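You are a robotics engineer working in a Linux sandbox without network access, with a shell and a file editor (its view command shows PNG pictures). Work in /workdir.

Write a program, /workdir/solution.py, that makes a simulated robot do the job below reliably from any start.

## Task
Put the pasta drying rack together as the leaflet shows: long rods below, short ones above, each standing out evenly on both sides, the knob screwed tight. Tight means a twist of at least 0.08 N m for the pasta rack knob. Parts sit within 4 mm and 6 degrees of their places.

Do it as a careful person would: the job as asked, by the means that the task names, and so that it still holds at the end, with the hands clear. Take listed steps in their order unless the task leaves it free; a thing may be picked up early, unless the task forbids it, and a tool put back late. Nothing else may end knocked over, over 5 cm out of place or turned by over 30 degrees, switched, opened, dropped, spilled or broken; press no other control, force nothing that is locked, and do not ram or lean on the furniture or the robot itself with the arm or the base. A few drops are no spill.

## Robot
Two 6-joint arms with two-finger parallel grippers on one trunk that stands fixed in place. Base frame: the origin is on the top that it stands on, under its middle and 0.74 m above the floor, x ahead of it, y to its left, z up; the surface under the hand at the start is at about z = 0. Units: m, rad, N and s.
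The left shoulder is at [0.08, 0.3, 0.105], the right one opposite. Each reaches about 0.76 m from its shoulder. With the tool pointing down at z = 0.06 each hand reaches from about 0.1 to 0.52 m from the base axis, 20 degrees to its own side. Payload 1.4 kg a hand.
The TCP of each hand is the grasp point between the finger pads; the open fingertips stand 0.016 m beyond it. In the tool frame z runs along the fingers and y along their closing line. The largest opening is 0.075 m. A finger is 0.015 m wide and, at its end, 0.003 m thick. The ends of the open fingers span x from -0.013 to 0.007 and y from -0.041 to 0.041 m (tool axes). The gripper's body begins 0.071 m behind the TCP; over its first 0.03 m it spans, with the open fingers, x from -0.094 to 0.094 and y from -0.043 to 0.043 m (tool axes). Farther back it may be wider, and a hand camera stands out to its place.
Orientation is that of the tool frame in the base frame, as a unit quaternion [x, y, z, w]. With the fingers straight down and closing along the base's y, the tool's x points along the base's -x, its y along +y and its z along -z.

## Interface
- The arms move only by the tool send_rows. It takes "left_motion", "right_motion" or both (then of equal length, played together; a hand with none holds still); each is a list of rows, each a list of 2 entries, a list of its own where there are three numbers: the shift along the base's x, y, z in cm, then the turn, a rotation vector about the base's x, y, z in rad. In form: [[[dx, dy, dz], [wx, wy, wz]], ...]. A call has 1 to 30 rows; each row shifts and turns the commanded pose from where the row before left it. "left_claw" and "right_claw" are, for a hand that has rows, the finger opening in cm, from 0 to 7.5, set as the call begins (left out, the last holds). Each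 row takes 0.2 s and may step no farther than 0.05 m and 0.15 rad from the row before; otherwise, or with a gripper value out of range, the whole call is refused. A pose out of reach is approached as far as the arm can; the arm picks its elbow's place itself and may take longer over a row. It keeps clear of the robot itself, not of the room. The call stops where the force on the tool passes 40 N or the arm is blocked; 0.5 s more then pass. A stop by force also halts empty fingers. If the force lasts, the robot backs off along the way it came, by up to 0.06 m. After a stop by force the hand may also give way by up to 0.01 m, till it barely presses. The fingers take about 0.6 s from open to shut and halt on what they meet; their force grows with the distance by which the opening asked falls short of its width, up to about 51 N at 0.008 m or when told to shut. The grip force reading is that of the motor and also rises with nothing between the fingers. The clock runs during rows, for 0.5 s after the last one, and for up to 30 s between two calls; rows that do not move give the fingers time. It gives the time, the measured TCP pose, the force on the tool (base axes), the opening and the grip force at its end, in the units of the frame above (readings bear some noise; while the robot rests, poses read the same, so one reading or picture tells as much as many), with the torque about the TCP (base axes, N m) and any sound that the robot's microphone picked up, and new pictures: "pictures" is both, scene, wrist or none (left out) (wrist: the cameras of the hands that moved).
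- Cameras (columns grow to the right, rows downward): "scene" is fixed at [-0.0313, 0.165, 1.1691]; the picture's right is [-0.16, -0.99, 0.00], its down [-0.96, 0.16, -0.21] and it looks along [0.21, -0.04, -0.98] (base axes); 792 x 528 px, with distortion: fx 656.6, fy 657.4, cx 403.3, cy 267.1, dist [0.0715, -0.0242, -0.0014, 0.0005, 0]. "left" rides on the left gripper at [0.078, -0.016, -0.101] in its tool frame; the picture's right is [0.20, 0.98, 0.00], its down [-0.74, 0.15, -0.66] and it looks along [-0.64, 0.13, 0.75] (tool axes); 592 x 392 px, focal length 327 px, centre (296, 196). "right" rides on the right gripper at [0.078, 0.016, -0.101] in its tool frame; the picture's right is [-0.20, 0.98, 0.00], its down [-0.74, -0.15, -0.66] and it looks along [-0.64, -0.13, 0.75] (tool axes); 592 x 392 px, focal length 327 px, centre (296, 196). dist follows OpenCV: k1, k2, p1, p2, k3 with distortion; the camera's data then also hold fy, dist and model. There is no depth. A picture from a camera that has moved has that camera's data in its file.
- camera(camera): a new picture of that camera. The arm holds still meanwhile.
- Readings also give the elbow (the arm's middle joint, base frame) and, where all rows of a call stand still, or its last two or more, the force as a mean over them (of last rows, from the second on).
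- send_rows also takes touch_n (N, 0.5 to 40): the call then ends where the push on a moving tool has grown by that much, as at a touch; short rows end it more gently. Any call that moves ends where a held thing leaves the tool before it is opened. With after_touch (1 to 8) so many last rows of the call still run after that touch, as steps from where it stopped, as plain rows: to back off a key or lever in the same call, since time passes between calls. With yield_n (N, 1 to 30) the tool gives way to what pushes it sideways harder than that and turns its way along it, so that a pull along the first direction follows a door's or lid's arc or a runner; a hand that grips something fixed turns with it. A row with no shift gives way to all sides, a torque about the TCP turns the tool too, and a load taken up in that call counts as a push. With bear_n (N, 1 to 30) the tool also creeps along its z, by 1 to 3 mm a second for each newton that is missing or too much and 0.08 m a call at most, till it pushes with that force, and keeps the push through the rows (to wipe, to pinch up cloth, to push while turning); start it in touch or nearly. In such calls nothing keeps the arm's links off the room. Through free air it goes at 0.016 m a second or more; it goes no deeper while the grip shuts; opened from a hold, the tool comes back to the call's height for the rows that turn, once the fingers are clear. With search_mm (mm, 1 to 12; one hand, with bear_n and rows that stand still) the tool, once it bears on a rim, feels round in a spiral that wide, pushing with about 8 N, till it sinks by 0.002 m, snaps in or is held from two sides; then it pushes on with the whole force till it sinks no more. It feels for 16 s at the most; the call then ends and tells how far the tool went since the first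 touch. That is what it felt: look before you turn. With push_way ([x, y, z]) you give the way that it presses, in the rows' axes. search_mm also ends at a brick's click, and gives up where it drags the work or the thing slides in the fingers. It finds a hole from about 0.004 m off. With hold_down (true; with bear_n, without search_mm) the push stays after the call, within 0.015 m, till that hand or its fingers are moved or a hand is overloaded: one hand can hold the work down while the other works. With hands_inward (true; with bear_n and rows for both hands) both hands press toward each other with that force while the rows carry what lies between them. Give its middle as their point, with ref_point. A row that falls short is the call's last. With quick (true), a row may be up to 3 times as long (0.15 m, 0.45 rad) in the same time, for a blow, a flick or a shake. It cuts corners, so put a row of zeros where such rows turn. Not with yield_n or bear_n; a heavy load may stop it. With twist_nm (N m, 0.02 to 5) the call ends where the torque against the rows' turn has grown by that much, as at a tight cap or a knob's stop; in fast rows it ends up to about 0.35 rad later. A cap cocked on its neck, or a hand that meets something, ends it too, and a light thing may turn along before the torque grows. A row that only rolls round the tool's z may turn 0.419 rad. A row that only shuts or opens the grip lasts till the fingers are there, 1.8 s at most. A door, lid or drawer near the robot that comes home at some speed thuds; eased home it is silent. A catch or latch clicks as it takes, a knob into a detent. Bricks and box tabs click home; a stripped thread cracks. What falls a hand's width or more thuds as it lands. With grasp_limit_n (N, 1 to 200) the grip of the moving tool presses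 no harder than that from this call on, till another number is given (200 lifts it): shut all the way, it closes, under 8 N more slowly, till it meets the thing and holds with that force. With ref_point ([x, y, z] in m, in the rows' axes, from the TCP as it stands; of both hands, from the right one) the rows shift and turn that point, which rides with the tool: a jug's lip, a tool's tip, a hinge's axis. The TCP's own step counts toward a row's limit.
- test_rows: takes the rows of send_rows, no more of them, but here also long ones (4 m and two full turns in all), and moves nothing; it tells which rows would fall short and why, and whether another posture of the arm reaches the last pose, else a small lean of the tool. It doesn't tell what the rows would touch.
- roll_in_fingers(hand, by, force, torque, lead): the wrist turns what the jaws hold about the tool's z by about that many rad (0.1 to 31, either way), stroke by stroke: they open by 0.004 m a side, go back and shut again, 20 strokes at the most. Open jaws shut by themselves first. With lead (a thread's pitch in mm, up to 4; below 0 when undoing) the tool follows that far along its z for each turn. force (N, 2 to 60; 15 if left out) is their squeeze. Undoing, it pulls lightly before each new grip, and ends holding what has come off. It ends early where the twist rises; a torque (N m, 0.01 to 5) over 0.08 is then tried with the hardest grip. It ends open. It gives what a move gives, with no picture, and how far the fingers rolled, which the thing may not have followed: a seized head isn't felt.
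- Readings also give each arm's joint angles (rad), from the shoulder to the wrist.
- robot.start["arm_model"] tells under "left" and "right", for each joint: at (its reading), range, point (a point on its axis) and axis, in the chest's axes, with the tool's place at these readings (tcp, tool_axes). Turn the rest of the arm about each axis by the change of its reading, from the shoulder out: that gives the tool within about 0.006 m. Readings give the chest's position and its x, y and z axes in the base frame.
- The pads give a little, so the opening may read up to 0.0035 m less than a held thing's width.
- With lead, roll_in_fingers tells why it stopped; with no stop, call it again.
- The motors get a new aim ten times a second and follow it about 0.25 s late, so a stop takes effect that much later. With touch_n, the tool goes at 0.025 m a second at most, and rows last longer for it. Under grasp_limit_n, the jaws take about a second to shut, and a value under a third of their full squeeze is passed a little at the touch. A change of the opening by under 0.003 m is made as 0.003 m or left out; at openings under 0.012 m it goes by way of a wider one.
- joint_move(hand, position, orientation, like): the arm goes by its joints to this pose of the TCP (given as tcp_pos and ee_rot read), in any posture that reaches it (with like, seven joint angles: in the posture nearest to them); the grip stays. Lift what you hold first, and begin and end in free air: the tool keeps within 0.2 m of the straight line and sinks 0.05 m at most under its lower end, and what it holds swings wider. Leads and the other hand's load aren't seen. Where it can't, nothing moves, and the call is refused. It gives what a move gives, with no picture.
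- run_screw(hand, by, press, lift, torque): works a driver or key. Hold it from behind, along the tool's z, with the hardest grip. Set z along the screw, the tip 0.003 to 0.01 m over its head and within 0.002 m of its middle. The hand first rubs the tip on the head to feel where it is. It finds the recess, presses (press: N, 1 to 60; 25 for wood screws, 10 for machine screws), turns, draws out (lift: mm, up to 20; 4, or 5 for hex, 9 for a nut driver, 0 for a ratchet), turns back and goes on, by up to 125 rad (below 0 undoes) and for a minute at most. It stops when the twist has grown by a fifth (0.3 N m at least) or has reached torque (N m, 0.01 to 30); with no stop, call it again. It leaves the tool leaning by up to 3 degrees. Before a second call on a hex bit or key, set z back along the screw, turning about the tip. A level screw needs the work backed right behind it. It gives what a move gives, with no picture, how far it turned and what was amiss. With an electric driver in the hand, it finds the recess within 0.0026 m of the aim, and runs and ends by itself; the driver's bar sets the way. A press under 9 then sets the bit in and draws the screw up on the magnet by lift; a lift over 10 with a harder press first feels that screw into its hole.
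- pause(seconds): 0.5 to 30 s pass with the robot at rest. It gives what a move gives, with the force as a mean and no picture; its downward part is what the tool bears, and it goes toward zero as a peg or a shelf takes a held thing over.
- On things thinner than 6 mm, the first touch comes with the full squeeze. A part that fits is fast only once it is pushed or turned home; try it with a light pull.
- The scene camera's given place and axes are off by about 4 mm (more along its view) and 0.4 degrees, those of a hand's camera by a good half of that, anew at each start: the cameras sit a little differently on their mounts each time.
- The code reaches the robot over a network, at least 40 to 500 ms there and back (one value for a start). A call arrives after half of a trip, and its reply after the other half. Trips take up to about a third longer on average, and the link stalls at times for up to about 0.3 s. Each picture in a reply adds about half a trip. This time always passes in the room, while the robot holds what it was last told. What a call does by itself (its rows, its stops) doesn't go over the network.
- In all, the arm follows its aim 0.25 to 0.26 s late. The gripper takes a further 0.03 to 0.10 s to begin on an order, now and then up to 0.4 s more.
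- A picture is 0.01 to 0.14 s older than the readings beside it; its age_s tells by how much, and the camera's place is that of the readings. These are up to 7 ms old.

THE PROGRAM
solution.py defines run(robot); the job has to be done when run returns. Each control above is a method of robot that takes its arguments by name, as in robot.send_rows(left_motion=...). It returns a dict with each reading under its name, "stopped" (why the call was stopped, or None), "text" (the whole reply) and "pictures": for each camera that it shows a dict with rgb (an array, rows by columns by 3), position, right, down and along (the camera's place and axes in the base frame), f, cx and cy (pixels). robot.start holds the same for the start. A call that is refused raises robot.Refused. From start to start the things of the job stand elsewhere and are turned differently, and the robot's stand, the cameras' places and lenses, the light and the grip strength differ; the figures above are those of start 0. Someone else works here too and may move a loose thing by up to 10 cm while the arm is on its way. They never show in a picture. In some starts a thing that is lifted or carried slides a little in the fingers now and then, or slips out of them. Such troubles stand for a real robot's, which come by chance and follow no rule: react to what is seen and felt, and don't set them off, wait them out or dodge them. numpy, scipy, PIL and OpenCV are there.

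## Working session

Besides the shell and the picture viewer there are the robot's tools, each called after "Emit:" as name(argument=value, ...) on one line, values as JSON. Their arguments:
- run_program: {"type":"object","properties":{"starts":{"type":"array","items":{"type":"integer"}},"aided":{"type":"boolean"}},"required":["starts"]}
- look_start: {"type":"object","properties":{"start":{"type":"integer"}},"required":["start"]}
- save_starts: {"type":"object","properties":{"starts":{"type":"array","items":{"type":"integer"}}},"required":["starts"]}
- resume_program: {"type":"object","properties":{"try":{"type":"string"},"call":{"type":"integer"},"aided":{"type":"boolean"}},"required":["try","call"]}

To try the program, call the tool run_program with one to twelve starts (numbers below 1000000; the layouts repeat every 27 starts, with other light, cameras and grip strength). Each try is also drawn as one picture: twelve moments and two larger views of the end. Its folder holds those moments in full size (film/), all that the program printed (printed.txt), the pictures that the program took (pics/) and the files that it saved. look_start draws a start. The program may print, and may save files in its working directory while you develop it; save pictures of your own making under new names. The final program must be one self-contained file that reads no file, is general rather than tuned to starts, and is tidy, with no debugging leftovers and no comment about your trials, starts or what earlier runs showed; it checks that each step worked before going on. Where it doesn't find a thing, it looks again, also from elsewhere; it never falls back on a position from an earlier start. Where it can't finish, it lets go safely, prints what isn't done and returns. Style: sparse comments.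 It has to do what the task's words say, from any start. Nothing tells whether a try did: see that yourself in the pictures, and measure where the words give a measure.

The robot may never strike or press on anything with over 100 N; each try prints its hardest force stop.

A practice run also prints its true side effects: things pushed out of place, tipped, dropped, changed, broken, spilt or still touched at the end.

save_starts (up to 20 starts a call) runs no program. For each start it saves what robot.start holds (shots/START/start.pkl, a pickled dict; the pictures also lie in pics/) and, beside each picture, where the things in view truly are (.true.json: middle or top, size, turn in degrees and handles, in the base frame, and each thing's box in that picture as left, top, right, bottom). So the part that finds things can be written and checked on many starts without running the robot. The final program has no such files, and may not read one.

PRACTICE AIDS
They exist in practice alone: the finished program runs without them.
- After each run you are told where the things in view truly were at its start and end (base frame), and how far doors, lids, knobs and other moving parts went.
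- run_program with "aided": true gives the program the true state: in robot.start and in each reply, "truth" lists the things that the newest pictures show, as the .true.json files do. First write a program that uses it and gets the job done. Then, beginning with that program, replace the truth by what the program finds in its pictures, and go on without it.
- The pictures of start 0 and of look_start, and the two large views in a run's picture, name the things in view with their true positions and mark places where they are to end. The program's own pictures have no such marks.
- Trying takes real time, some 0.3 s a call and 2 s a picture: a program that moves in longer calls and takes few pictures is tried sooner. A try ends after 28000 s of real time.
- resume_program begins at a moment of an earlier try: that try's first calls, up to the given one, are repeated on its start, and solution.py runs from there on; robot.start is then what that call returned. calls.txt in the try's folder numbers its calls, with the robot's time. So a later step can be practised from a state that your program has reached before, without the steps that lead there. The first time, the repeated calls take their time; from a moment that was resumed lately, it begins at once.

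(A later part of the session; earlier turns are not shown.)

```bash
cd /workdir && cat dev/src/g*.py dev/src/h*.py
```

```text
# ---------------------------------------------------------------- finding the parts

TABLE = lattice(np.arange(0, 0.72, 0.006), np.arange(-0.8, 0.8, 0.006), [0])


def from_above(sight, _):
    return 2 * ramp(sight[:, 2], 0.8, 0.3)


class Bench(Cell):
    """The cell with the rack's parts, and how to find them."""

    def __init__(self, robot):
        super().__init__(robot)
        self.foot, self.post, self.knob = self.add('foot', Foot()), self.add('post', Post()), self.add('knob', Knob())
        long, short = Rod(LONG), Rod(SHORT)
        self.rods = [self.add('long rod', long) for _ in range(4)] + [self.add('short rod', short) for _ in range(3)]
        self.rests = [self.add('long rods', Rest(LONG, 4)), self.add('short rods', Rest(SHORT, 3))]
        self.leaflet = self.add('leaflet', Leaflet())
        self.rack, self.unsure = [self.foot], {self.post, self.knob}

    def survey(self):
        scenes = [self.picture()]
        for arm in self.arms:
            if self.foot.known or arm.pose[2, 3] > 0.2:
                self.park(arm)
            else:
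                arm.glide(shift([-0.08, 0, 0.03]) @ arm.pose, 1)
                arm.drive(np.linspace(arm.joints, PARKS[0], 20))
        scenes.append(self.picture())
        self.find(self.foot, scenes[:], 0.25 * EX, 0.45, least=0.4)
        views = scenes + [view for arm in self.arms for view in self.study_rack(5, arm)[-2:]]
        self.track(self.picture(), self.foot)
        for view in scenes:
            view.pose = self.scene_camera.pose
        middle = self.foot.pose[:3, 3]
        self.find(self.leaflet, views, middle + [0.25, 0.25, 0], least=0.62)
        for rest, rods, side in zip(self.rests, (self.rods[:4], self.rods[4:]), (1, -1)):
            self.find(rest, views, middle + 0.3 * side * EY)
            for rod, T in zip(rods, rest.pose @ rest.shape.seats):
                rod.put(T, level_doubt(T, rod.shape, [2, 2, 0.3], [0.1, 0.1, 0.4]), rest)
        self.find(self.post, views, middle + [0.2, -0.25, 0])
        self.find(self.knob, views, middle - 0.35 * EY)
        self.widen_bounds()

    def widen_bounds(self):
        """The table is free as far out as things lie on it, and a little beyond."""
        spots = np.vstack([carry(thing.pose, thing.shape.solids[0]) for thing in self.things])
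        self.bounds[0, 1:] = min(self.bounds[0, 1], -0.55, spots[:, 1].min() - 0.15), -1
        self.bounds[1, :2] = 0.72, max(self.bounds[1, 1], spots[:, 1].max() + 0.05)

    def find(self, thing, views, near, within=0.8, least=0.5):
        """Scans the views for the thing, and adds views of the likeliest unseen places until it shows."""
        shape = thing.shape
        family = self.rack if thing is self.foot else [other for other in self.things if thing in (other, other.parent)]
        places = TABLE[norm((TABLE - near)[:, :2], axis=1) < within]
        hope = np.exp(-norm(places - near, axis=1) / 0.25)
        for _ in range(10):
            for view in views:
                view.blank([other for other in self.things if other.known and other not in family])
            T, score = scan_table(views, shape, places)
            if score > least:
                return thing.put(T, level_doubt(T, shape, [10, 10, 0.2], [0.05, 0.05, 3]))
            seen = sum(sample(view.free, view.project(places)[0]) * (1 if view.camera.parent else 0.3) for view in views)
            hint = 3 * (norm((places - carry(T, shape.middle))[:, :2], axis=1) < 0.02) if score > 0.3 else 0
            spot = places[np.argmax(hope * (1 + hint) / (seen + 0.3))]
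            hope *= ramp(norm(places - spot, axis=1), -0.01, 0.2)
            views.append(self.look_at(spot + lathe([(0.06, 0), (0.15, 0)], 8), (0.3, 0.7), from_above))
        raise Setback(f'the {thing.name} cannot be found')

    def search(self, thing, **how):
        """Finds a thing that is not where it was."""
        near, views = carry(thing.pose, thing.shape.middle) * [1, 1, 0], [self.picture()]
        for arm in self.arms:
            if not arm.busy:
                self.park(arm)
        self.find(thing, views + [self.picture()], near, **how)

    def study_rack(self, count, arm=None):
        """Fits the rack, and with it the arms' errors, to so many unlike views; gives them."""
        views, postures = [], []

        def dislike(sight, q):
            slant = from_above(sight, q) if len(self.rack) == 1 else 2 * abs(sight[:, 2] - 0.5)
            return slant + sum(1.6 * np.exp(-norm(q - p, axis=1)) for p in postures)

        for _ in range(count + 4):
            near = len(views) > 1
            profile = [(0.02, FOOT_HEIGHT), (0.06 if near else 0.1, FOOT_HEIGHT)] + [(0.02, 0.12), (0.02, 0.22)] * (len(self.rack) > 1)
            view = self.look_at(carry(self.foot.pose, lathe(profile, 8)), (0.18 if near else 0.25, 0.55), dislike, arm)
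            postures.append(view.camera.parent.joints)
            if self.track_rack(view).keys() & {self.foot, self.post}:
                views.append(view)
            else:
                self.search(self.foot, within=0.3, least=0.4)
            if len(views) == count:
                self.unsure.discard(self.foot)
                return views
        raise Setback('the foot is not where it was seen')

    def track_rack(self, view):
        """Fits the rack to the view, however it has been turned; gives the matches."""
        before, foot = self.belief.state, self.foot
        if not self.track(view, *self.rack[:2]):
            foot.loosen(spread([25, 25, 0], 0))
            pushed = self.belief.state
            if self.track(view, *self.rack[:2]):
                before = pushed
        rods, scores = [rod for rod in self.rods if rod in self.rack], []
        for _ in range(60):
            holes = Match(view, self.rack[:2][-1], self.rack, 2).share(HOLE_RIM)
            scores.append(np.mean([holes] + [rate([view], rod.shape, rod.pose) for rod in rods]))
            foot.displace(turn(Z, 3 * DEG))
        self.belief.state = before
        if max(scores) > 1.2 * scores[0] + 0.08:
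            foot.displace(turn(Z, wrap(3 * DEG * np.argmax(scores), np.pi)))
            foot.loosen(spread([2, 2, 0], [0, 0, 6]))
        return self.track(view, *self.rack)

    def locate(self, thing):
        if thing not in self.unsure:
            return
        if thing is self.foot:
            self.study_rack(2)
        elif not self.study(thing):
            self.search(thing)
            if not self.study(thing):
                raise Setback(f'it is not clear how the {thing.name} lies')
        self.unsure.discard(thing)

    def study(self, thing):
        """Looks at a loose part from unlike sides until two views agree on how it lies."""
        shape, sights, seen = thing.shape, [], False
        for _ in range(5):
            points = carry(thing.pose, np.vstack(shape.balls[:, None, :3] + 0.015 * np.vstack([np.eye(3), -np.eye(3)])))
            view = self.look_round(points, EZ, 0.6 if thing is self.knob else 0.8, sights, (0.16, 0.45))
            before = self.belief.state

            def merit(T):
                self.belief.state = before
                if T is not None:
                    thing.put(T, level_doubt(T, shape, [12, 12, 8], 4))
                match = self.track(view, thing).get(thing)
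                if not match:
                    return 0
                return match.share(OUTLINE) + match.share(HOLE_RIM) + rate([view], shape, thing.pose) + 0.06 * (T is None)

            best = max([None] * seen + shape.lookalikes(thing.pose), key=merit)
            if merit(best):
                if best is None:
                    thing.ground()
                    return True
                seen = True
            elif not seen:
                break
        return False


# ---------------------------------------------------------------- handling the parts

Plan = namedtuple('Plan', 'score arm hold symmetry way')
NO_PLAN = Plan(0, None, None, None, None)
RUN_UP, LIFT = 0.055, 0.06


def lowering(T):
    return slide(Z, np.array([LIFT, 0.002])) @ T


class Planner(Bench):
    """Chooses arms and holds, and what to move first where none will do."""

    def reach(self, arm, shape, holds, stages, touch=None):
        """For each hold, the ease of its worst stage under the best of the shape's symmetries, and that symmetry.

        A stage is a pose of the part, how far the hand stands back from it, and the obstacles; it grips at the first.
        With things that it may touch, the part counts as a load.
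        """
        G = shape.symmetries[:, None] @ holds
        hands = np.array([T @ G @ slide(Z, -back) for T, back, _ in stages])
        load = place_balls(inverse(G), NO_BALLS if touch is None else shape.balls)
        how = dict(touch=touch or (), strangers=place_balls(shift(shoulder(-arm.side)), ARM_COLUMN))
        ease = arm.room(hands).min(0)
        for i, opening in [*enumerate([shape.jaws[0]] * len(stages)), (0, shape.width)]:
            able = ease > 0
            ease[able] = np.minimum(ease[able], self.ease(arm, hands[i][able], stages[i][2], load[able], opening=opening, **how))
        return ease.max(0), shape.symmetries[ease.argmax(0)]

    def plan_carry(self, thing, T, ways, rack_move=np.eye(4), rough=False):
        """The best way to pick the thing up at T and lead it along one of the ways."""
        shape, obstacles, plans = thing.shape, self.obstacles(thing, rack_move=rack_move), [NO_PLAN]
        worth = (1 - shape.costs) * np.where(shape.firm, 1, 0.5 * rough)
        holds, worth = shape.holds[worth > 0], worth[worth > 0]
        for arm in self.arms:
            pick, first = self.reach(arm, shape, holds, [(T, 0, obstacles), (T, RUN_UP, obstacles), (lowering(T)[0], 0, obstacles)])
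            able = np.flatnonzero(pick > 0)
            for way in ways if len(able) else ():
                stages = [(rack_move @ W, 0, obstacles) for W in way] + [(rack_move @ way[-1], 0.02, obstacles)]
                lead, last = self.reach(arm, shape, holds[able], stages, self.rack)
                scores = np.minimum(1.3 * pick[able], lead) * worth[able]
                i = scores.argmax()
                plans.append(Plan(scores[i], arm, holds[able[i]], first[able[i]], way @ last[i]))
        return max(plans, key=lambda plan: plan.score)

    def plan_guide(self, thing, way, whole_rack=False):
        """The best way to take hold of a part of the rack and guide it along a way."""
        shape, plans = thing.shape, [NO_PLAN]
        stages = [(T, 0, self.obstacles(thing, rack_move=T @ inverse(way[0]) if whole_rack else np.eye(4)))
                  for T in way[np.linspace(0, len(way) - 1, 5).astype(int)]]
        for arm in self.arms:
            ease, first = self.reach(arm, shape, shape.holds, stages + [(thing.pose, RUN_UP, stages[0][2])])
            scores = ease * (1 - shape.costs) * shape.firm
            i = scores.argmax()
            plans.append(Plan(scores[i], arm, shape.holds[i], first[i], way @ first[i]))
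        return max(plans, key=lambda plan: plan.score)

    def elbow_room(self, balls, *without):
        """The least gap from the balls to the robot's fixed parts and to the things."""
        fixed = np.vstack([BODY] + [arm.balls()[ARM_END - 2:] for arm in self.arms])
        gaps = [thing.shape.distance(carry(inverse(T), balls[..., :3])) - balls[..., 3] for thing, T in self.obstacles(*without).items()]
        return np.min(gaps + [ball_gaps(balls, fixed)], (0, -1))

    def rack_fits(self, T):
        """Whether a whole rack could turn on the spot with its foot at T."""
        sweep = np.c_[lathe([(LONG / 2, 0.085), (LONG / 2, 0.125)], 32), np.full(64, ROD_RADIUS)]
        return self.elbow_room(place_balls(T, sweep), *self.rack) > 0.015

    def rack_moves(self):
        """Shifts and turns of the rack on the table, the smaller ones mostly first."""
        steps = lattice(np.arange(-3, 5) * 0.03, np.arange(-3, 4) * 0.03, np.arange(-3, 4) * 25 * DEG)
        ends = shift(steps * [1, 1, 0]) @ self.foot.pose @ turn(Z, steps[:, 2])
        rim = np.c_[ring(FOOT_RADIUS - 0.01, 0.015, 40), np.full(40, 0.01)]
        gaps = [self.elbow_room(place_balls(shift(steps * [s, s, 0]) @ self.foot.pose, rim), *self.rack) for s in (0, 0.3, 0.6, 1)]
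        free = (np.min(gaps, 0) > np.minimum(gaps[0] - 0.001, 0.015)) & self.rack_fits(ends)
        efforts = (12 * norm(steps[:, :2], axis=1) + 0.5 * abs(steps[:, 2])) * self.dice.uniform(1, 2.5, len(steps))
        return [ends[i] @ inverse(self.foot.pose) for i in np.argsort(efforts) if free[i] and efforts[i]]

    def free_spots(self, thing, count):
        shape, n = thing.shape, 3000
        spots = (shift(self.dice.uniform((0.1, -0.4, 0), (0.55, 0.4, 0), (n, 3))) @ turn(Z, self.dice.uniform(0, 2 * np.pi, n))
                 @ self.dice.choice(shape.restings, n))
        return spots[self.elbow_room(place_balls(spots, shape.balls), thing) > 0.03][:count]

    def plan_change(self, thing, ways, least):
        """A move of the rack, or else of the thing, after which a carry would score over least: handle and plan."""
        handle, moves, spots = self.rack[:2][-1], [np.eye(4), *self.rack_moves()], [thing.pose, *self.free_spots(thing, 300)]

        @cache
        def drag(i):
            return self.plan_guide(handle, line(handle.pose, moves[i] @ handle.pose), True)

        @cache
        def relay(j):
            return self.plan_carry(thing, thing.pose, [lowering(spots[j])], rough=True)

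        def options():
            yield from ((i, 0) for i in range(1, len(moves))[:130])
            within_reach = list(itertools.islice((j for j in range(1, len(spots)) if relay(j).score > 0.03), 40))
            yield from ((0, j) for j in within_reach if handle is not self.foot or self.rack_fits(self.foot.pose))
            yield from zip(range(1, len(moves)), within_reach * 4)

        best = least, None, NO_PLAN
        for tried, (i, j) in enumerate(options()):
            score = self.plan_carry(thing, spots[j], ways, moves[i]).score
            if score > best[0] and j:
                score = min(score, 3 * relay(j).score)
            if score > best[0] and i:
                score = min(score, 3 * drag(i).score)
            if score > best[0]:
                best = (score, handle, drag(i)) if i else (score, thing, relay(j))
            if best[1] and best[0] > max(0.55 - tried / 400, 0.3):
                break
        return best[1:]


class Hands(Planner):
    """Taking hold of parts, showing them to the cameras and letting them go."""

    def take(self, thing, plan):
        arm, (wide, tight) = plan.arm, thing.shape.jaws
        thing.displace(plan.symmetry)
        for rider in self.things:
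            if rider.parent is thing:
                rider.local = inverse(plan.symmetry) @ rider.local

        def hand(back):
            return thing.pose @ plan.hold @ slide(Z, -back)

        self.reserve(arm, [hand(0), hand(RUN_UP), *(plan.way @ plan.hold if thing in self.rack else lowering(hand(0)))])
        self.move(arm, arm.posture(hand(RUN_UP)), opening=OPEN)
        for back, opening in ((0.028, OPEN), (0, wide)):
            view = self.picture(arm)
            if thing not in (self.track_rack(view) if thing in self.rack else self.track(view, thing)):
                raise Setback(f'the {thing.name} is not where it was seen')
            arm.busy = True
            if not back:
                arm.set_jaws(opening)
            arm.glide(hand(back), 0.3)
            if back:
                arm.settle(hand(back), 0.0015, arm.pose[:3, 2])
        arm.set_jaws(tight)
        if not tight and abs(arm.opening - thing.shape.width) > 0.005:
            raise Setback(f'the hand missed the {thing.name}')

    def lift(self, thing, plan):
        arm = plan.arm
        self.take(thing, plan)
        thing.attach(arm, spread(1.5, 1.5))
        arm.held = thing
        arm.glide(slide(Z, LIFT) @ arm.pose, 0.4)
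        self.check_hold(arm)

    def check_hold(self, arm):
        """Sees how the thing sits in the fingers, also with the other hand's camera where the own one is not enough."""
        thing, sights = arm.held, []
        arm.doubt_hold(1.5, 4)
        view, points = self.picture(arm), thing.shape.balls[:, :3]
        while not (self.track(view, thing) and max(thing.doubt_from(arm, end).max() for end in points[[0, -1]]) < 0.005):
            if len(sights) == 3:
                raise Setback(f'it is not clear how the {thing.name} sits in the fingers')
            arm.doubt_hold(2 * len(sights), 8 * len(sights))
            view = self.look_round(carry(thing.pose, points), thing.pose[:3, 2], 0, sights + [arm.pose[:3, 2]], (0.2, 0.55))
            sights.append(unit(view.pose[:3, 3] - arm.pose[:3, 3]))

    def release(self, arm, onto=None):
        """Opens the hand and draws it back the freest way."""
        thing, arm.held = arm.held, None
        if thing:
            thing.attach(onto, spread(2, 2))
        in_socket = self.foot.shape.distance(carry(inverse(self.foot.pose) @ arm.pose, 0.012 * EZ)) == 0
        arm.set_jaws(0 if in_socket else min(arm.opening + 0.028, OPEN))
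        leans = np.array([0, 20, -20, 40, -40, 60, -60][:1 if in_socket else 7]) * DEG
        hands = arm.pose @ shift(np.array([0.015, 0.03, 0.045])[:, None, None] * -turn(Y, leans)[:, :3, 2])
        ease = np.minimum.accumulate(self.ease(arm, hands, self.obstacles(), touch=(), strangers=self.other(arm).balls()))
        merit = ease - 0.2 * abs(leans) + [[0], [0.3], [0.6]] - 9 * (np.minimum.accumulate(arm.room(hands)) < -0.3)
        arm.busy, arm.claim = False, NO_BALLS
        if merit.max() > -5:
            arm.glide(np.concatenate(hands)[merit.argmax()], 0.4)

    def lay_down(self, arm, spot):
        thing = arm.held
        self.reserve(arm, arm.holding(lowering(spot)))
        self.move(arm, arm.posture(arm.holding(lowering(spot)[0])))
        self.track(self.picture(arm), thing)
        arm.glide(arm.holding(slide(Z, -0.002) @ spot), 0.3)
        self.release(arm)
        self.unsure.add(thing)

    def guide(self, thing, plan, press=0):
        """Takes hold of a part of the rack, moves it as the plan's way does and lets go."""
        change, arm = inverse(plan.way[0]) @ plan.way, plan.arm
        self.take(thing, plan)
        arm.follow(thing.pose @ change @ inverse(thing.seen_from(arm)), 0.3, press=press)
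        if thing is self.rack[:2][-1] and not press:
            end = thing.pose @ change[-1] @ self.foot.seen_from(thing)
            self.foot.put(shift(end[:3, 3] * [1, 1, 0]) @ turn(Z, bearing(end[:3, 0])), spread([6, 6, 0.2], [0.05, 0.05, 6]))
            self.unsure.add(self.foot)
        else:
            thing.displace(change[-1])
        self.release(arm)

    def fetch(self, thing, base, ways):
        """Lifts the thing in a hold that can lead it along one of the ways on the base; gives the arm and that way."""
        for changes_left in range(4, -1, -1):
            self.locate(self.foot)
            self.locate(thing)
            plan = self.plan_carry(thing, thing.pose, base.pose @ ways)
            score = plan.score * (base is not self.foot or self.rack_fits(self.foot.pose))
            if score > 0.25 or not changes_left:
                break
            handle, change = self.plan_change(thing, base.pose @ ways, 1.5 * score)
            if handle is thing:
                self.lift(thing, change)
                self.lay_down(change.arm, change.way[-1])
            elif handle:
                self.guide(handle, change)
            else:
                break
        if not plan.score:
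            raise Setback(f'no hand can bring the {thing.name} to its place')
        way = inverse(base.pose) @ plan.way
        self.lift(thing, plan)
        return plan.arm, way
```

```bash
cd /workdir && cat dev/src/i*.py; cat dev/harness.py dev/x10.py
```

```text
# ---------------------------------------------------------------- the job

class Joint:
    """A held part that goes along its z (sense +1 or -1) into its place on a base; depth 0 is where they first meet."""

    def __init__(self, arm, base, mouth, sense, tip):
        self.arm, self.thing, self.base, self.mouth, self.sense, self.tip = arm, arm.held, base, mouth, sense, tip * EZ

    @property
    def onward(self):
        return self.sense * (self.base.pose @ self.mouth)[:3, 2]

    def hand(self, depth, change=np.eye(4)):
        return self.arm.holding(self.base.pose @ self.mouth @ slide(Z, self.sense * depth) @ change)

    def progress(self):
        """How deep the part's tip is, and how far off the line."""
        off = carry(inverse(self.mouth) @ self.thing.seen_from(self.base), self.tip) - self.tip
        return self.sense * off[2], norm(off[:2])

    def settle(self, depth, within):
        self.arm.settle(self.hand(depth), within, self.onward, carry(self.thing.seen_from(self.arm), self.tip))


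class Job(Hands):
    def glance(self, joint, view):
        """Fits the held part and the rack to the view; tells whether both sides of the joint showed."""
        seen = self.track(view, joint.thing, *self.rack)
        return joint.thing in seen and joint.base in seen

    def present(self, joint, stroke, slant, within):
        """Lines the held part up just short of its place, as seen from unlike sides."""
        arm, thing, sights, good = joint.arm, joint.thing, [], 0

        def doubt():
            return thing.doubt_from(joint.base, joint.tip)[:2].max()

        self.reserve(arm, joint.hand(np.linspace(-0.025, stroke, 6)))
        self.move(arm, arm.posture(joint.hand(-0.025)))
        arm.doubt_hold(1, 2)
        self.glance(joint, self.picture(arm))
        while good < 2 or doubt() > within + 0.0002 * len(sights):
            if len(sights) == min(good + 3, 7):
                raise Setback(f'the {thing.name} cannot be seen at its place')
            mouth = carry(joint.base.pose @ joint.mouth, joint.tip)
            points = np.vstack([mouth - np.outer([0.004, 0.008, 0.015, 0.025, 0.04, 0.07], joint.onward),
                                mouth + lattice([-0.015, 0.015], [-0.015, 0.015], [-0.02, 0.02])[::2], mouth + on_axis(-0.04, 0.04)])
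            if self.glance(joint, self.look_round(points, -joint.onward, slant, sights)):
                good += 1
                joint.settle(-0.007, 0.002)
        self.glance(joint, self.picture(self.other(arm)))
        self.glance(joint, self.picture(arm))
        joint.settle(-0.004, within)

    def enter(self, joint, stroke, slant):
        """Lowers the held part until it has found its way in, feeling round where it catches."""
        arm, round_trip = joint.arm, np.linspace(0, 4 * np.pi, 40)
        for _ in range(3):
            self.present(joint, stroke, slant, 0.0005)
            arm.glide(joint.hand(0.007), 0.08)
            for radius in (0.0015, 0.003, None):
                if joint.progress()[0] > 0.003:
                    joint.thing.loosen(spread(1, 1))
                    self.glance(joint, self.picture(self.other(arm)))
                    depth, off = joint.progress()
                    if depth > 0.003 and off < 0.003:
                        return
                if radius:
                    wiggle = shift(radius * np.c_[np.cos(round_trip), np.sin(round_trip), 0 * round_trip])
                    arm.follow(joint.hand(0.009, wiggle @ turn(Z, 10 * radius * np.sin(2.5 * round_trip))), 0.06)
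                    arm.glide(joint.hand(0.009), 0.06)
            arm.glide(joint.hand(-0.025), 0.3)
        raise Setback(f'the {joint.thing.name} does not go in')

    def leave(self, joint, place, doubt):
        """Lets go of a part that is in its joint, and takes it to be near its place on the base."""
        self.rack.append(joint.thing)
        joint.arm.held = None
        self.foot.loosen(spread([1.5, 1.5, 0], [0, 0, 1.5]))
        joint.thing.put(joint.base.pose @ place, doubt, joint.base)
        self.release(joint.arm)

    def measure(self, thing, points, axis, slant):
        """Looks at a part of the rack until its place along its own axis is sure; one that does not show is loose."""
        sights, good = [], 0
        thing.loosen(spread([0, 0, 3], 0))
        while len(sights) < good + 3:
            match = self.track_rack(self.look_round(carry(thing.pose, points), axis, slant, sights, (0.16, 0.5))).get(thing)
            good += bool(match and match.ends() > 0.65)
            if good > 3 or good > 1 and thing.doubt_from(thing.parent)[2] < 0.0007:
                return
        self.rack.remove(thing)
        thing.attach(None, spread(0, 0))
        raise Setback(f'the {thing.name} is not in its place')

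    def fit_post(self):
        post, foot, seat = self.post, self.foot, slide(Z, FOOT_HEIGHT)
        self.at_hand = post
        if post not in self.rack:
            arm, way = self.fetch(post, foot, seat @ slide(Z, np.array([[0.045, 0.02, 0]])))
            joint = Joint(arm, foot, way[-1] @ slide(Z, TENON_LENGTH), -1, -TENON_LENGTH)
            self.enter(joint, TENON_LENGTH, 0.5)
            try:
                arm.glide(joint.hand(TENON_LENGTH), 0.15, press=4)
                arm.glide(joint.hand(TENON_LENGTH), press=22)
            finally:
                self.leave(joint, way[-1], spread([0.3, 0.3, 0], 0.6))
        self.measure(post, lathe([(0.05, 0), (0.01, 0.06), (0.01, 0.15)], 6), EZ, 0.4)
        height = post.seen_from(foot)[2, 3] - FOOT_HEIGHT
        if height > 0.002:
            self.correct(post, -height, press=26)

    def correct(self, thing, by, press=0):
        """Slides a part of the rack along its axis; it then has to be measured again."""
        plan = self.plan_guide(thing, thing.pose @ slide(Z, np.linspace(0, by, 20)))
        if plan.score:
            self.guide(thing, plan, press)
        raise Setback(f'the {thing.name} was {abs(by) / MM:.0f} mm off its place')

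    def rod_at(self, level):
        """The rod in that hole, if any, and how far it has to slide to be even."""
        for rod in self.rods:
            hole = carry(self.post.seen_from(rod), HOLES[level][:3, 3])
            if rod in self.rack and norm(hole[:2]) < 0.013:
                return rod, hole[2]
        return None, np.inf

    def fit_rod(self, level, within=0.003):
        if not self.rod_at(level)[0]:
            self.thread_rod(level)
        rod = self.at_hand = self.rod_at(level)[0]
        self.measure(rod, on_axis(*np.array([-1.1, -1, -0.9, 0, 0.9, 1, 1.1]) * rod.shape.half), rod.pose[:3, 2], 0)
        if abs(self.rod_at(level)[1]) > within:
            self.correct(*self.rod_at(level))

    def thread_rod(self, level):
        post, shape = self.post, self.rods[level].shape
        stroke = shape.half + POST_FLAT
        ways = HOLES[level] @ turn(X, np.array([[0], [np.pi]])) @ slide(Z, np.linspace(-stroke - 0.025, 0, 5))
        self.locate(self.foot)
        loose = [rod for rod in self.rods if rod.shape is shape and rod not in self.rack]
        for rod in loose:
            self.locate(rod)
        rod = self.at_hand = max(loose, key=lambda rod: self.plan_carry(rod, rod.pose, post.pose @ ways).score + 20 * rod.pose[2, 3])
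        arm, way = self.fetch(rod, post, ways)
        joint = Joint(arm, post, way[-1] @ slide(Z, -stroke), 1, shape.half)
        for _ in range(3):
            self.present(joint, stroke, 0.3, 0.0008)
            arm.glide(joint.hand(0.016), 0.08)
            if self.has_entered(joint):
                break
            arm.glide(joint.hand(-0.025), 0.2)
            self.jolt(post)
        else:
            raise Setback(f'the {rod.name} does not go in')
        try:
            arm.glide(joint.hand(0.045), 0.1)
            aim = stroke - 0.001
            for _ in range(4):
                arm.glide(joint.hand(aim), 0.2)
                short = stroke - joint.progress()[0]
                if abs(short) < 0.001:
                    break
                aim += np.clip(short, -0.003, 0.003)
        finally:
            self.leave(joint, joint.mouth @ slide(Z, joint.progress()[0]), spread([0.4, 0.4, 0], 1))

    def has_entered(self, joint):
        """Whether the rod's tip is inside the post, rather than pushing it away."""
        before = self.belief.state
        self.foot.loosen(spread([5, 5, 1], 1.5))
        joint.thing.loosen(spread([1, 1, 3], 1))
        seen = [self.glance(joint, self.picture(arm)) for arm in (self.other(joint.arm), joint.arm)]
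        depth, off = joint.progress()
        self.belief.state = before
        return any(seen) and depth > 0.008 and off < 0.003

    def fit_knob(self):
        knob = self.at_hand = self.knob
        if knob not in self.rack:
            self.start_knob()
        self.measure(knob, lathe([(0.016, z) for z in (-0.06, -0.02, 0, 0.03)], 4), EZ, 0.2)
        plans = [self.plan_guide(knob, knob.pose @ turn(Z, np.linspace(half, -half, 31) * DEG)) for half in (60, 52, 45, 38, 30, 20)]
        plan = next((plan for plan in plans if plan.score > 0.2), plans[-1])
        if not plan.score:
            raise Setback('no hand can turn the knob')
        self.tighten(plan)

    def start_knob(self):
        """Sets the knob on the stud and turns it until the thread has taken it."""
        top = POST_LENGTH + STUD_LENGTH
        way = slide(Z, top - np.array([-0.025, THREAD_DEPTH, THREAD_DEPTH, THREAD_DEPTH])) @ turn(Z, np.array([0, 0, -30, -60]) * DEG)
        arm, way = self.fetch(self.knob, self.post, way[None])
        joint = Joint(arm, self.post, way[0] @ slide(Z, -0.025), -1, 0)
        self.enter(joint, THREAD_DEPTH, 0.1)
        try:
            hands = joint.hand(THREAD_DEPTH + 0.001, turn(Z, np.arange(0, -120, -3) * DEG))
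            able = (self.ease(arm, hands, self.obstacles(), touch=self.rack) > 0.1) & (arm.room(hands @ slide(Z, -0.02)) > 0)
            hands = hands[:max(20, np.cumprod(able).sum())]
            self.reserve(arm, hands[::4])
            arm.follow(hands, 0.4, press=2)
        finally:
            self.leave(joint, slide(Z, top - THREAD_DEPTH), spread([0.3, 0.3, 0], 1))

    def tighten(self, plan):
        """Turns the knob stroke by stroke. It is tight once it drags the rack round, pressed on the table as that is."""
        knob, arm = self.knob, plan.arm
        stroke = inverse(plan.way[len(plan.way) // 2]) @ plan.way @ plan.hold
        self.reserve(arm, plan.way[::3] @ plan.hold)
        self.park(self.other(arm), place_balls(self.foot.pose, np.array([[0, 0, z, LONG / 2] for z in (0.08, 0.16, 0.22)])))
        self.take(knob, plan)
        heading, dragged = turn(Z, bearing(knob.pose[:3, 0])), 0

        def hands():
            return shift(knob.pose[:3, 3]) @ heading @ stroke

        for count in range(int(9 * 2 * np.pi / gap(stroke[0], stroke[-1])[1])):
            before = self.foot.pose
            arm.follow(hands()[0 if count else len(stroke) // 2:], 0.9, press=3)
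            arm.set_jaws(0.05)
            self.foot.loosen(spread([1, 1, 0], [0, 0, 1]))
            knob.loosen(spread([0, 0, 0.3], 0))
            if self.post not in self.track_rack(self.picture(arm)):
                raise Setback('the rack is not where it was seen')
            turned = gap(before, self.foot.pose)[1]
            dragged = dragged + turned if turned > 5 * DEG else 0
            if dragged > 15 * DEG and knob.seen_from(self.post)[2, 3] < POST_LENGTH + 0.003:
                return self.release(arm)
            arm.follow(hands()[::-1], 1.2)
            arm.learn(hands()[0])
            arm.set_jaws(0)
        raise Setback('the knob does not get tight')

    def recover(self):
        """Frees the hands after a setback, and doubts what they were working on."""
        self.unsure |= {self.foot, self.at_hand} - {None, *self.rack[1:]}
        for arm in self.arms:
            thing, arm.held = arm.held, None
            if thing:
                arm.set_jaws(0)
                arm.held = thing
            if arm.lost_hold():
                thing.attach(None, spread(10, 3))
                arm.held, arm.busy, arm.claim = None, False, NO_BALLS
            elif thing:
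                self.lay_aside(arm)
            elif arm.busy:
                self.release(arm)

    def lay_aside(self, arm):
        thing, obstacles = arm.held, self.obstacles()
        self.jolt(thing)
        self.track(self.picture(arm), thing)
        spots = np.concatenate(self.free_spots(thing, 200)[:, None] @ thing.shape.symmetries)
        ease = np.minimum(*(self.ease(arm, arm.holding(slide(Z, height) @ spots), obstacles, touch=()) for height in (LIFT, 0.008)))
        self.lay_down(arm, spots[ease.argmax()])

    def stand_clear(self):
        for arm in self.arms:
            self.park(arm)

    def attempt(self, step, *arguments, tries=8):
        for left in range(tries - 1, -1, -1):
            try:
                if left < tries - 1 or any(arm.busy for arm in self.arms):
                    self.recover()
                return step(*arguments)
            except Setback as setback:
                if not left:
                    raise
                print(f'{setback}; trying again')


def run(robot):
    job, levels = Job(robot), range(len(HOLES))
    steps = [('finding the parts', job.survey), ('the post', job.fit_post),
             *((f'rod {level + 1}', job.fit_rod, level) for level in levels), ('the knob', job.fit_knob),
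             *((f'the last check of rod {level + 1}', job.fit_rod, level) for level in levels)]
    try:
        while steps:
            job.attempt(*steps[0][1:])
            del steps[0]
    except Setback as setback:
        print(f"Not done ({setback}): {', '.join(name for name, *_ in steps)}.")
    try:
        job.attempt(job.stand_clear)
    except Setback as setback:
        print(f'The hands are not clear: {setback}.')


# ================================================================ DEV HARNESS
import pickle as _pk, time as _time, os as _os, traceback as _tb
np.set_printoptions(precision=4, suppress=True, linewidth=200)
class _Pick(_pk.Pickler):
    def persistent_id(s, o):
        if isinstance(o, _Rec): return 'ROBOT'
        if isinstance(o, type) and globals().get(o.__name__) is o and o.__module__ == Thing.__module__: return o.__name__
class _Unpick(_pk.Unpickler):
    def persistent_load(s, n): return _G.get('robot') if n == 'ROBOT' else globals()[n]
def _save(name, o):
    with open(name, 'wb') as f: _Pick(f, 2).dump(o)
def _load(name): return _Unpick(open(name, 'rb')).load()
_G = dict(n=0, pic=0, t=0, truth=None)
class _Rec:
    def __init__(s, r): s.r = r; s.start = r.start; s.Refused = r.Refused; _G['robot'] = s; _G['truth'] = r.start.get('truth')
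    def __getattr__(s, name):
        def f(**k):
            o = getattr(s.r, name)(**k); _G['n'] += 1; _G['t'] = o.get('time_s', _G['t']); _G['last'] = o
            if o.get('truth'): _G['truth'] = o['truth']
            odd = {a: b for a, b in o.items() if b is not None and a not in ('text', 'truth', 'pictures', 'time_s') and not a.startswith(('left_', 'right_', 'chest')) and 'joints allow' not in a}
            if odd and name != 'camera': log('  !!', odd)
            return o
        return f
def log(*a):
    with open('log.txt', 'a') as f: print(f"[{_G['n']} {_G['t']:.0f}s]", *a, file=f)
def overlay(view, matches, sc=2):
    im = cv2.resize(np.clip(view.rgb, 0, 255).astype(np.uint8)[:, :, ::-1], None, fx=sc, fy=sc, interpolation=cv2.INTER_CUBIC)
    for m in matches:
        uv = view.project(carry(m.thing.pose, m.points))[0]; r = m.misfit()[0]
        for u, ok in zip(uv, m.found & (abs(r) < 1.2)):
            cv2.circle(im, tuple(int(c) for c in np.round(((u.clip(-999, 9999) + 0.5) * sc - 0.5) * 8)), 8 if sc > 1 else 4, (0, 255, 0) if ok else (255, 0, 255), -1, cv2.LINE_AA, 3)
    return im
def _instrument():
    global fit
    _fit, _picture = fit, Cell.picture
    def picture(self, arm=None):
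        v = _picture(self, arm); _G['pic'] += 1; v.id = _G['pic']; v.fits = 0
        _os.makedirs('dbg', exist_ok=True); _save(f'dbg/{v.id:03d}.pkl', (self, v.camera, _G['last']))
        cv2.imwrite(f'dbg/{v.id:03d}.jpg', overlay(v, [], 1)); return v
    def fit2(view, things, others, *a, **k):
        before = [inverse(view.camera.pose) @ t.pose for t in things]
        ms, s = _fit(view, things, others, *a, **k); view.fits += 1
        log(f'   fit {view.id}.{view.fits} {view.camera.name} surprise {s:.0f}', ' | '.join(f"{m.thing.name} n{len(m.kind)} {m.share(OUTLINE):.2f}/{m.ends() if isinstance(m.thing.shape, Rod) else m.share(HOLE_RIM):.2f} d{gap(b, inverse(view.pose) @ m.thing.pose)[0] * 1e3:.1f}" for m, b in zip(ms, before)))
        cv2.imwrite(f'dbg/{view.id:03d}.jpg' if view.fits == 1 else f'dbg/{view.id:03d}_{view.fits}.jpg', overlay(view, ms)); return ms, s
    fit, Cell.picture = fit2, picture
def checkpoint(job, name):
    _save(f"ck_{name}.pkl", job); log('CHECKPOINT', name)
def truth(name):
    return [(t['centre'], t['yaw'], t['tilt']) for t in _G['truth'] or [] if t['name'].endswith(name)]
def restore(robot, path):
    _instrument(); _Rec(robot); b = _load('/workdir/runs/' + path + '.pkl'); b = b[0] if isinstance(b, tuple) else b; b.__class__ = Job
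    for a in b.arms: a.note(robot.start)
    return b
def pp(T): return np.round(np.r_[T[:3, 3] * 1e3, spin_of(T) / DEG], 1)
def trace_settle():
    _send = Arm.send
    def send(s, aims, *a, **k):
        before = s.read.copy(); r = _send(s, aims, *a, **k)
        log('      send', s.name[0], len(aims), 'lead', np.round((joints_for(s.side, aims[-2]) - before) * 1e3, 1), 'rest', np.round((joints_for(s.side, aims[-1]) - before) * 1e3, 1), 'went', np.round((s.read - before) * 1e3, 1)); return r
    Arm.send = send
def brief():
    return ' '.join(f"{t['name'].split()[-1] if 'rod' not in t['name'] else t['name'][0]+'rod'}({t['centre'][0]*1e3:.0f},{t['centre'][1]*1e3:.0f},{t['centre'][2]*1e3:.0f} y{t['yaw']:.0f} t{t['tilt']:.0f})" for t in _G['truth'] or [] if 'rest' not in t['name'] and 'leaf' not in t['name'] and ('rod' not in t['name'] or abs(t['centre'][2] - 0.018) > 0.0015))
def _wrap(cls, name, pre=None, post=None):
    f = getattr(cls, name)
    def g(s, *a, **k):
        if pre: log(name, pre(s, *a, **k))
        r = f(s, *a, **k)
        if post: log(name, 'done', post(s, r, *a, **k))
        return r
    setattr(cls, name, g)
def _trace():
    P = lambda p: f'{p.arm.name} {p.score:.2f} hold {pp(p.hold)}'
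    _wrap(Hands, 'lift', lambda s, t, p: f'{t.name} {P(p)}', lambda s, r, t, p: f'{pp(inverse(t.seen_from(p.arm)))} w {p.arm.opening*1e3:.1f}')
    _wrap(Hands, 'guide', lambda s, t, p, press=0: f'{t.name} {P(p)} by {pp(inverse(p.way[0]) @ p.way[-1])}')
    _wrap(Hands, 'lay_down', lambda s, a, T: f'{a.name} {pp(T)}')
    _wrap(Hands, 'release', lambda s, a, onto=None: a.name)
    _wrap(Cell, 'park', lambda s, a, *_: a.name)
    _wrap(Bench, 'search', lambda s, t, **k: t.name)
    _wrap(Bench, 'study', lambda s, t: t.name, lambda s, r, t: f'{r} {pp(t.pose)}')
    pr = lambda j: f'progress {np.round(np.array(j.progress()) * 1e3, 1)} doubt {np.round(j.thing.doubt_from(j.base, j.tip) * 1e3, 2)}'
    _wrap(Job, 'glance', None, lambda s, r, j, v: f'{r} {pr(j)}')
    _wrap(Joint, 'settle', None, lambda j, r, *a: pr(j))
    _wrap(Job, 'present', lambda s, j, *a: j.thing.name)
    _wrap(Job, 'has_entered', lambda s, j: pr(j), lambda s, r, j: r)
    _wrap(Job, 'leave', lambda s, j, *a: pr(j))
    _wrap(Job, 'recover', lambda s: '')
    _wrap(Job, 'measure', lambda s, t, *a: t.name, lambda s, r, t, *a: f'{pp(t.seen_from(t.parent))} foot {pp(s.foot.pose)}\n      TRUTH {brief()}')
    _init = Setback.__init__
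    def init(s, *a): _init(s, *a); log('SETBACK', *a, '@', '/'.join(f.name for f in _tb.extract_stack()[-7:-1] if f.name != 'g'), '\n      TRUTH', brief())
    Setback.__init__ = init
    _attempt = Job.attempt
    def attempt(s, step, *a, **k):
        t0 = _time.process_time(); r = _attempt(s, step, *a, **{**k, 'tries': TRIES}); checkpoint(s, step.__name__ + ''.join(map(str, a)) + 'b' * (s.knob in s.rack and bool(a))); return r
    Job.attempt = attempt
_run = run
TRIES = 4
def run(robot):
    _instrument(); _trace()
    try: _run(_Rec(robot))
    except Exception: log(_tb.format_exc()); print(_tb.format_exc()[-600:])
```

```bash
cd /workdir && cat dev/sub.py dev/dry.py; nproc; free -g
```

```text
def sub(f,a,b):
    import glob
    f=f if '/' in f else glob.glob(f'/workdir/dev/src/{f}_*.py')[0]
    s=open(f).read(); assert s.count(a)==1,(f,s.count(a),a); open(f,'w').write(s.replace(a,b))
exec(open('/workdir/dev/lib.py').read())
Arm.FRICTION=Arm.LOAD_FRICTION=Arm.DROOP=np.zeros(6); Arm.STIFFNESS=np.ones(6)*1e9
EV=[]
def send(s,aims,opening=None):
    s.take_reading(joints_for(s.side,aims[-1])); s.aim=aims[-1]; _G['t']+=0.2*len(aims)+0.8
    if opening is not None:
        s.opening=opening
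        if opening==0:
            t=min([t for t in s.cell.things if isinstance(t.shape,Shape)],key=lambda t:t.shape.distance(carry(inverse(t.pose)@s.pose,0.006*EZ))); s.opening=t.shape.width
Arm.send=send; Arm.learn=lambda *a:None
class V:
    def __init__(s,c): s.camera=c; s.pose=c.pose
def picture(s,arm=None): _G['pic']+=1; return V(arm.camera if arm else s.scene_camera)
Cell.picture=picture
Cell.track=lambda s,v,*t:{x:1 for x in t}
class M: ends=lambda s:1
Bench.track_rack=lambda s,v:{x:M() for x in s.rack}
def study(s,t): t.loosen(spread(5,3)); t.ground(); return True
Bench.study=study
Thing.doubt_from=lambda *a:np.zeros(3)
def tighten(s,plan):
    EV.append(f'orbit{gap(plan.way[0],plan.way[-1])[1]/DEG:.0f}{plan.arm.name[0]}'); s.park(s.other(plan.arm)); s.take(s.knob,plan); s.release(plan.arm)
Job.tighten=tighten
_lift,_guide,_lay=Hands.lift,Hands.guide,Hands.lay_down
def lift(s,t,p): EV.append(f'{t.name[0]}{p.arm.name[0].upper()}{p.score*100:.0f}'); _lift(s,t,p)
def guide(s,t,p,press=0): g=gap(p.way[0],p.way[-1]); EV.append(f'<{t.name[0]} {g[0]*100:.0f}cm {g[1]/DEG:.0f}>'); _guide(s,t,p,press)
def lay(s,a,T): EV.append('LAY'); _lay(s,a,T)
Hands.lift,Hands.guide,Hands.lay_down=lift,guide,lay
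for n in map(int,sys.argv[1:]):
    b=layout(n); EV.clear(); t0=time.time(); _G['t']=_G['pic']=0
    b.post.displace(turn(Z,int(os.environ.get('ROLL',0))*np.pi/4))
    def att(f,*a):
        for k in range(int(os.environ.get("TRIES",1))):
            try:
                if k: b.recover()
                return f(*a)
            except Setback as e:
                if not k: _save(f'/tmp/fail{n}.pkl',b)
                EV.append(f'!!{e} @{_tb.extract_tb(e.__traceback__)[-3].name}/{_tb.extract_tb(e.__traceback__)[-2].name}!!')
        raise Setback
    try:
        att(b.fit_post)
        for i in range(7): att(b.fit_rod,i)
        att(b.fit_knob)
    except Setback: EV.append('FAILED')
    print(n,' '.join(EV),f"| sim {_G['t']:.0f} pics {_G['pic']} cpu {time.time()-t0:.0f}",flush=True)
2
               total        used        free      shared  buff/cache   available
Mem:               3           0           3           0           0           3
Swap:              0           0           0
```

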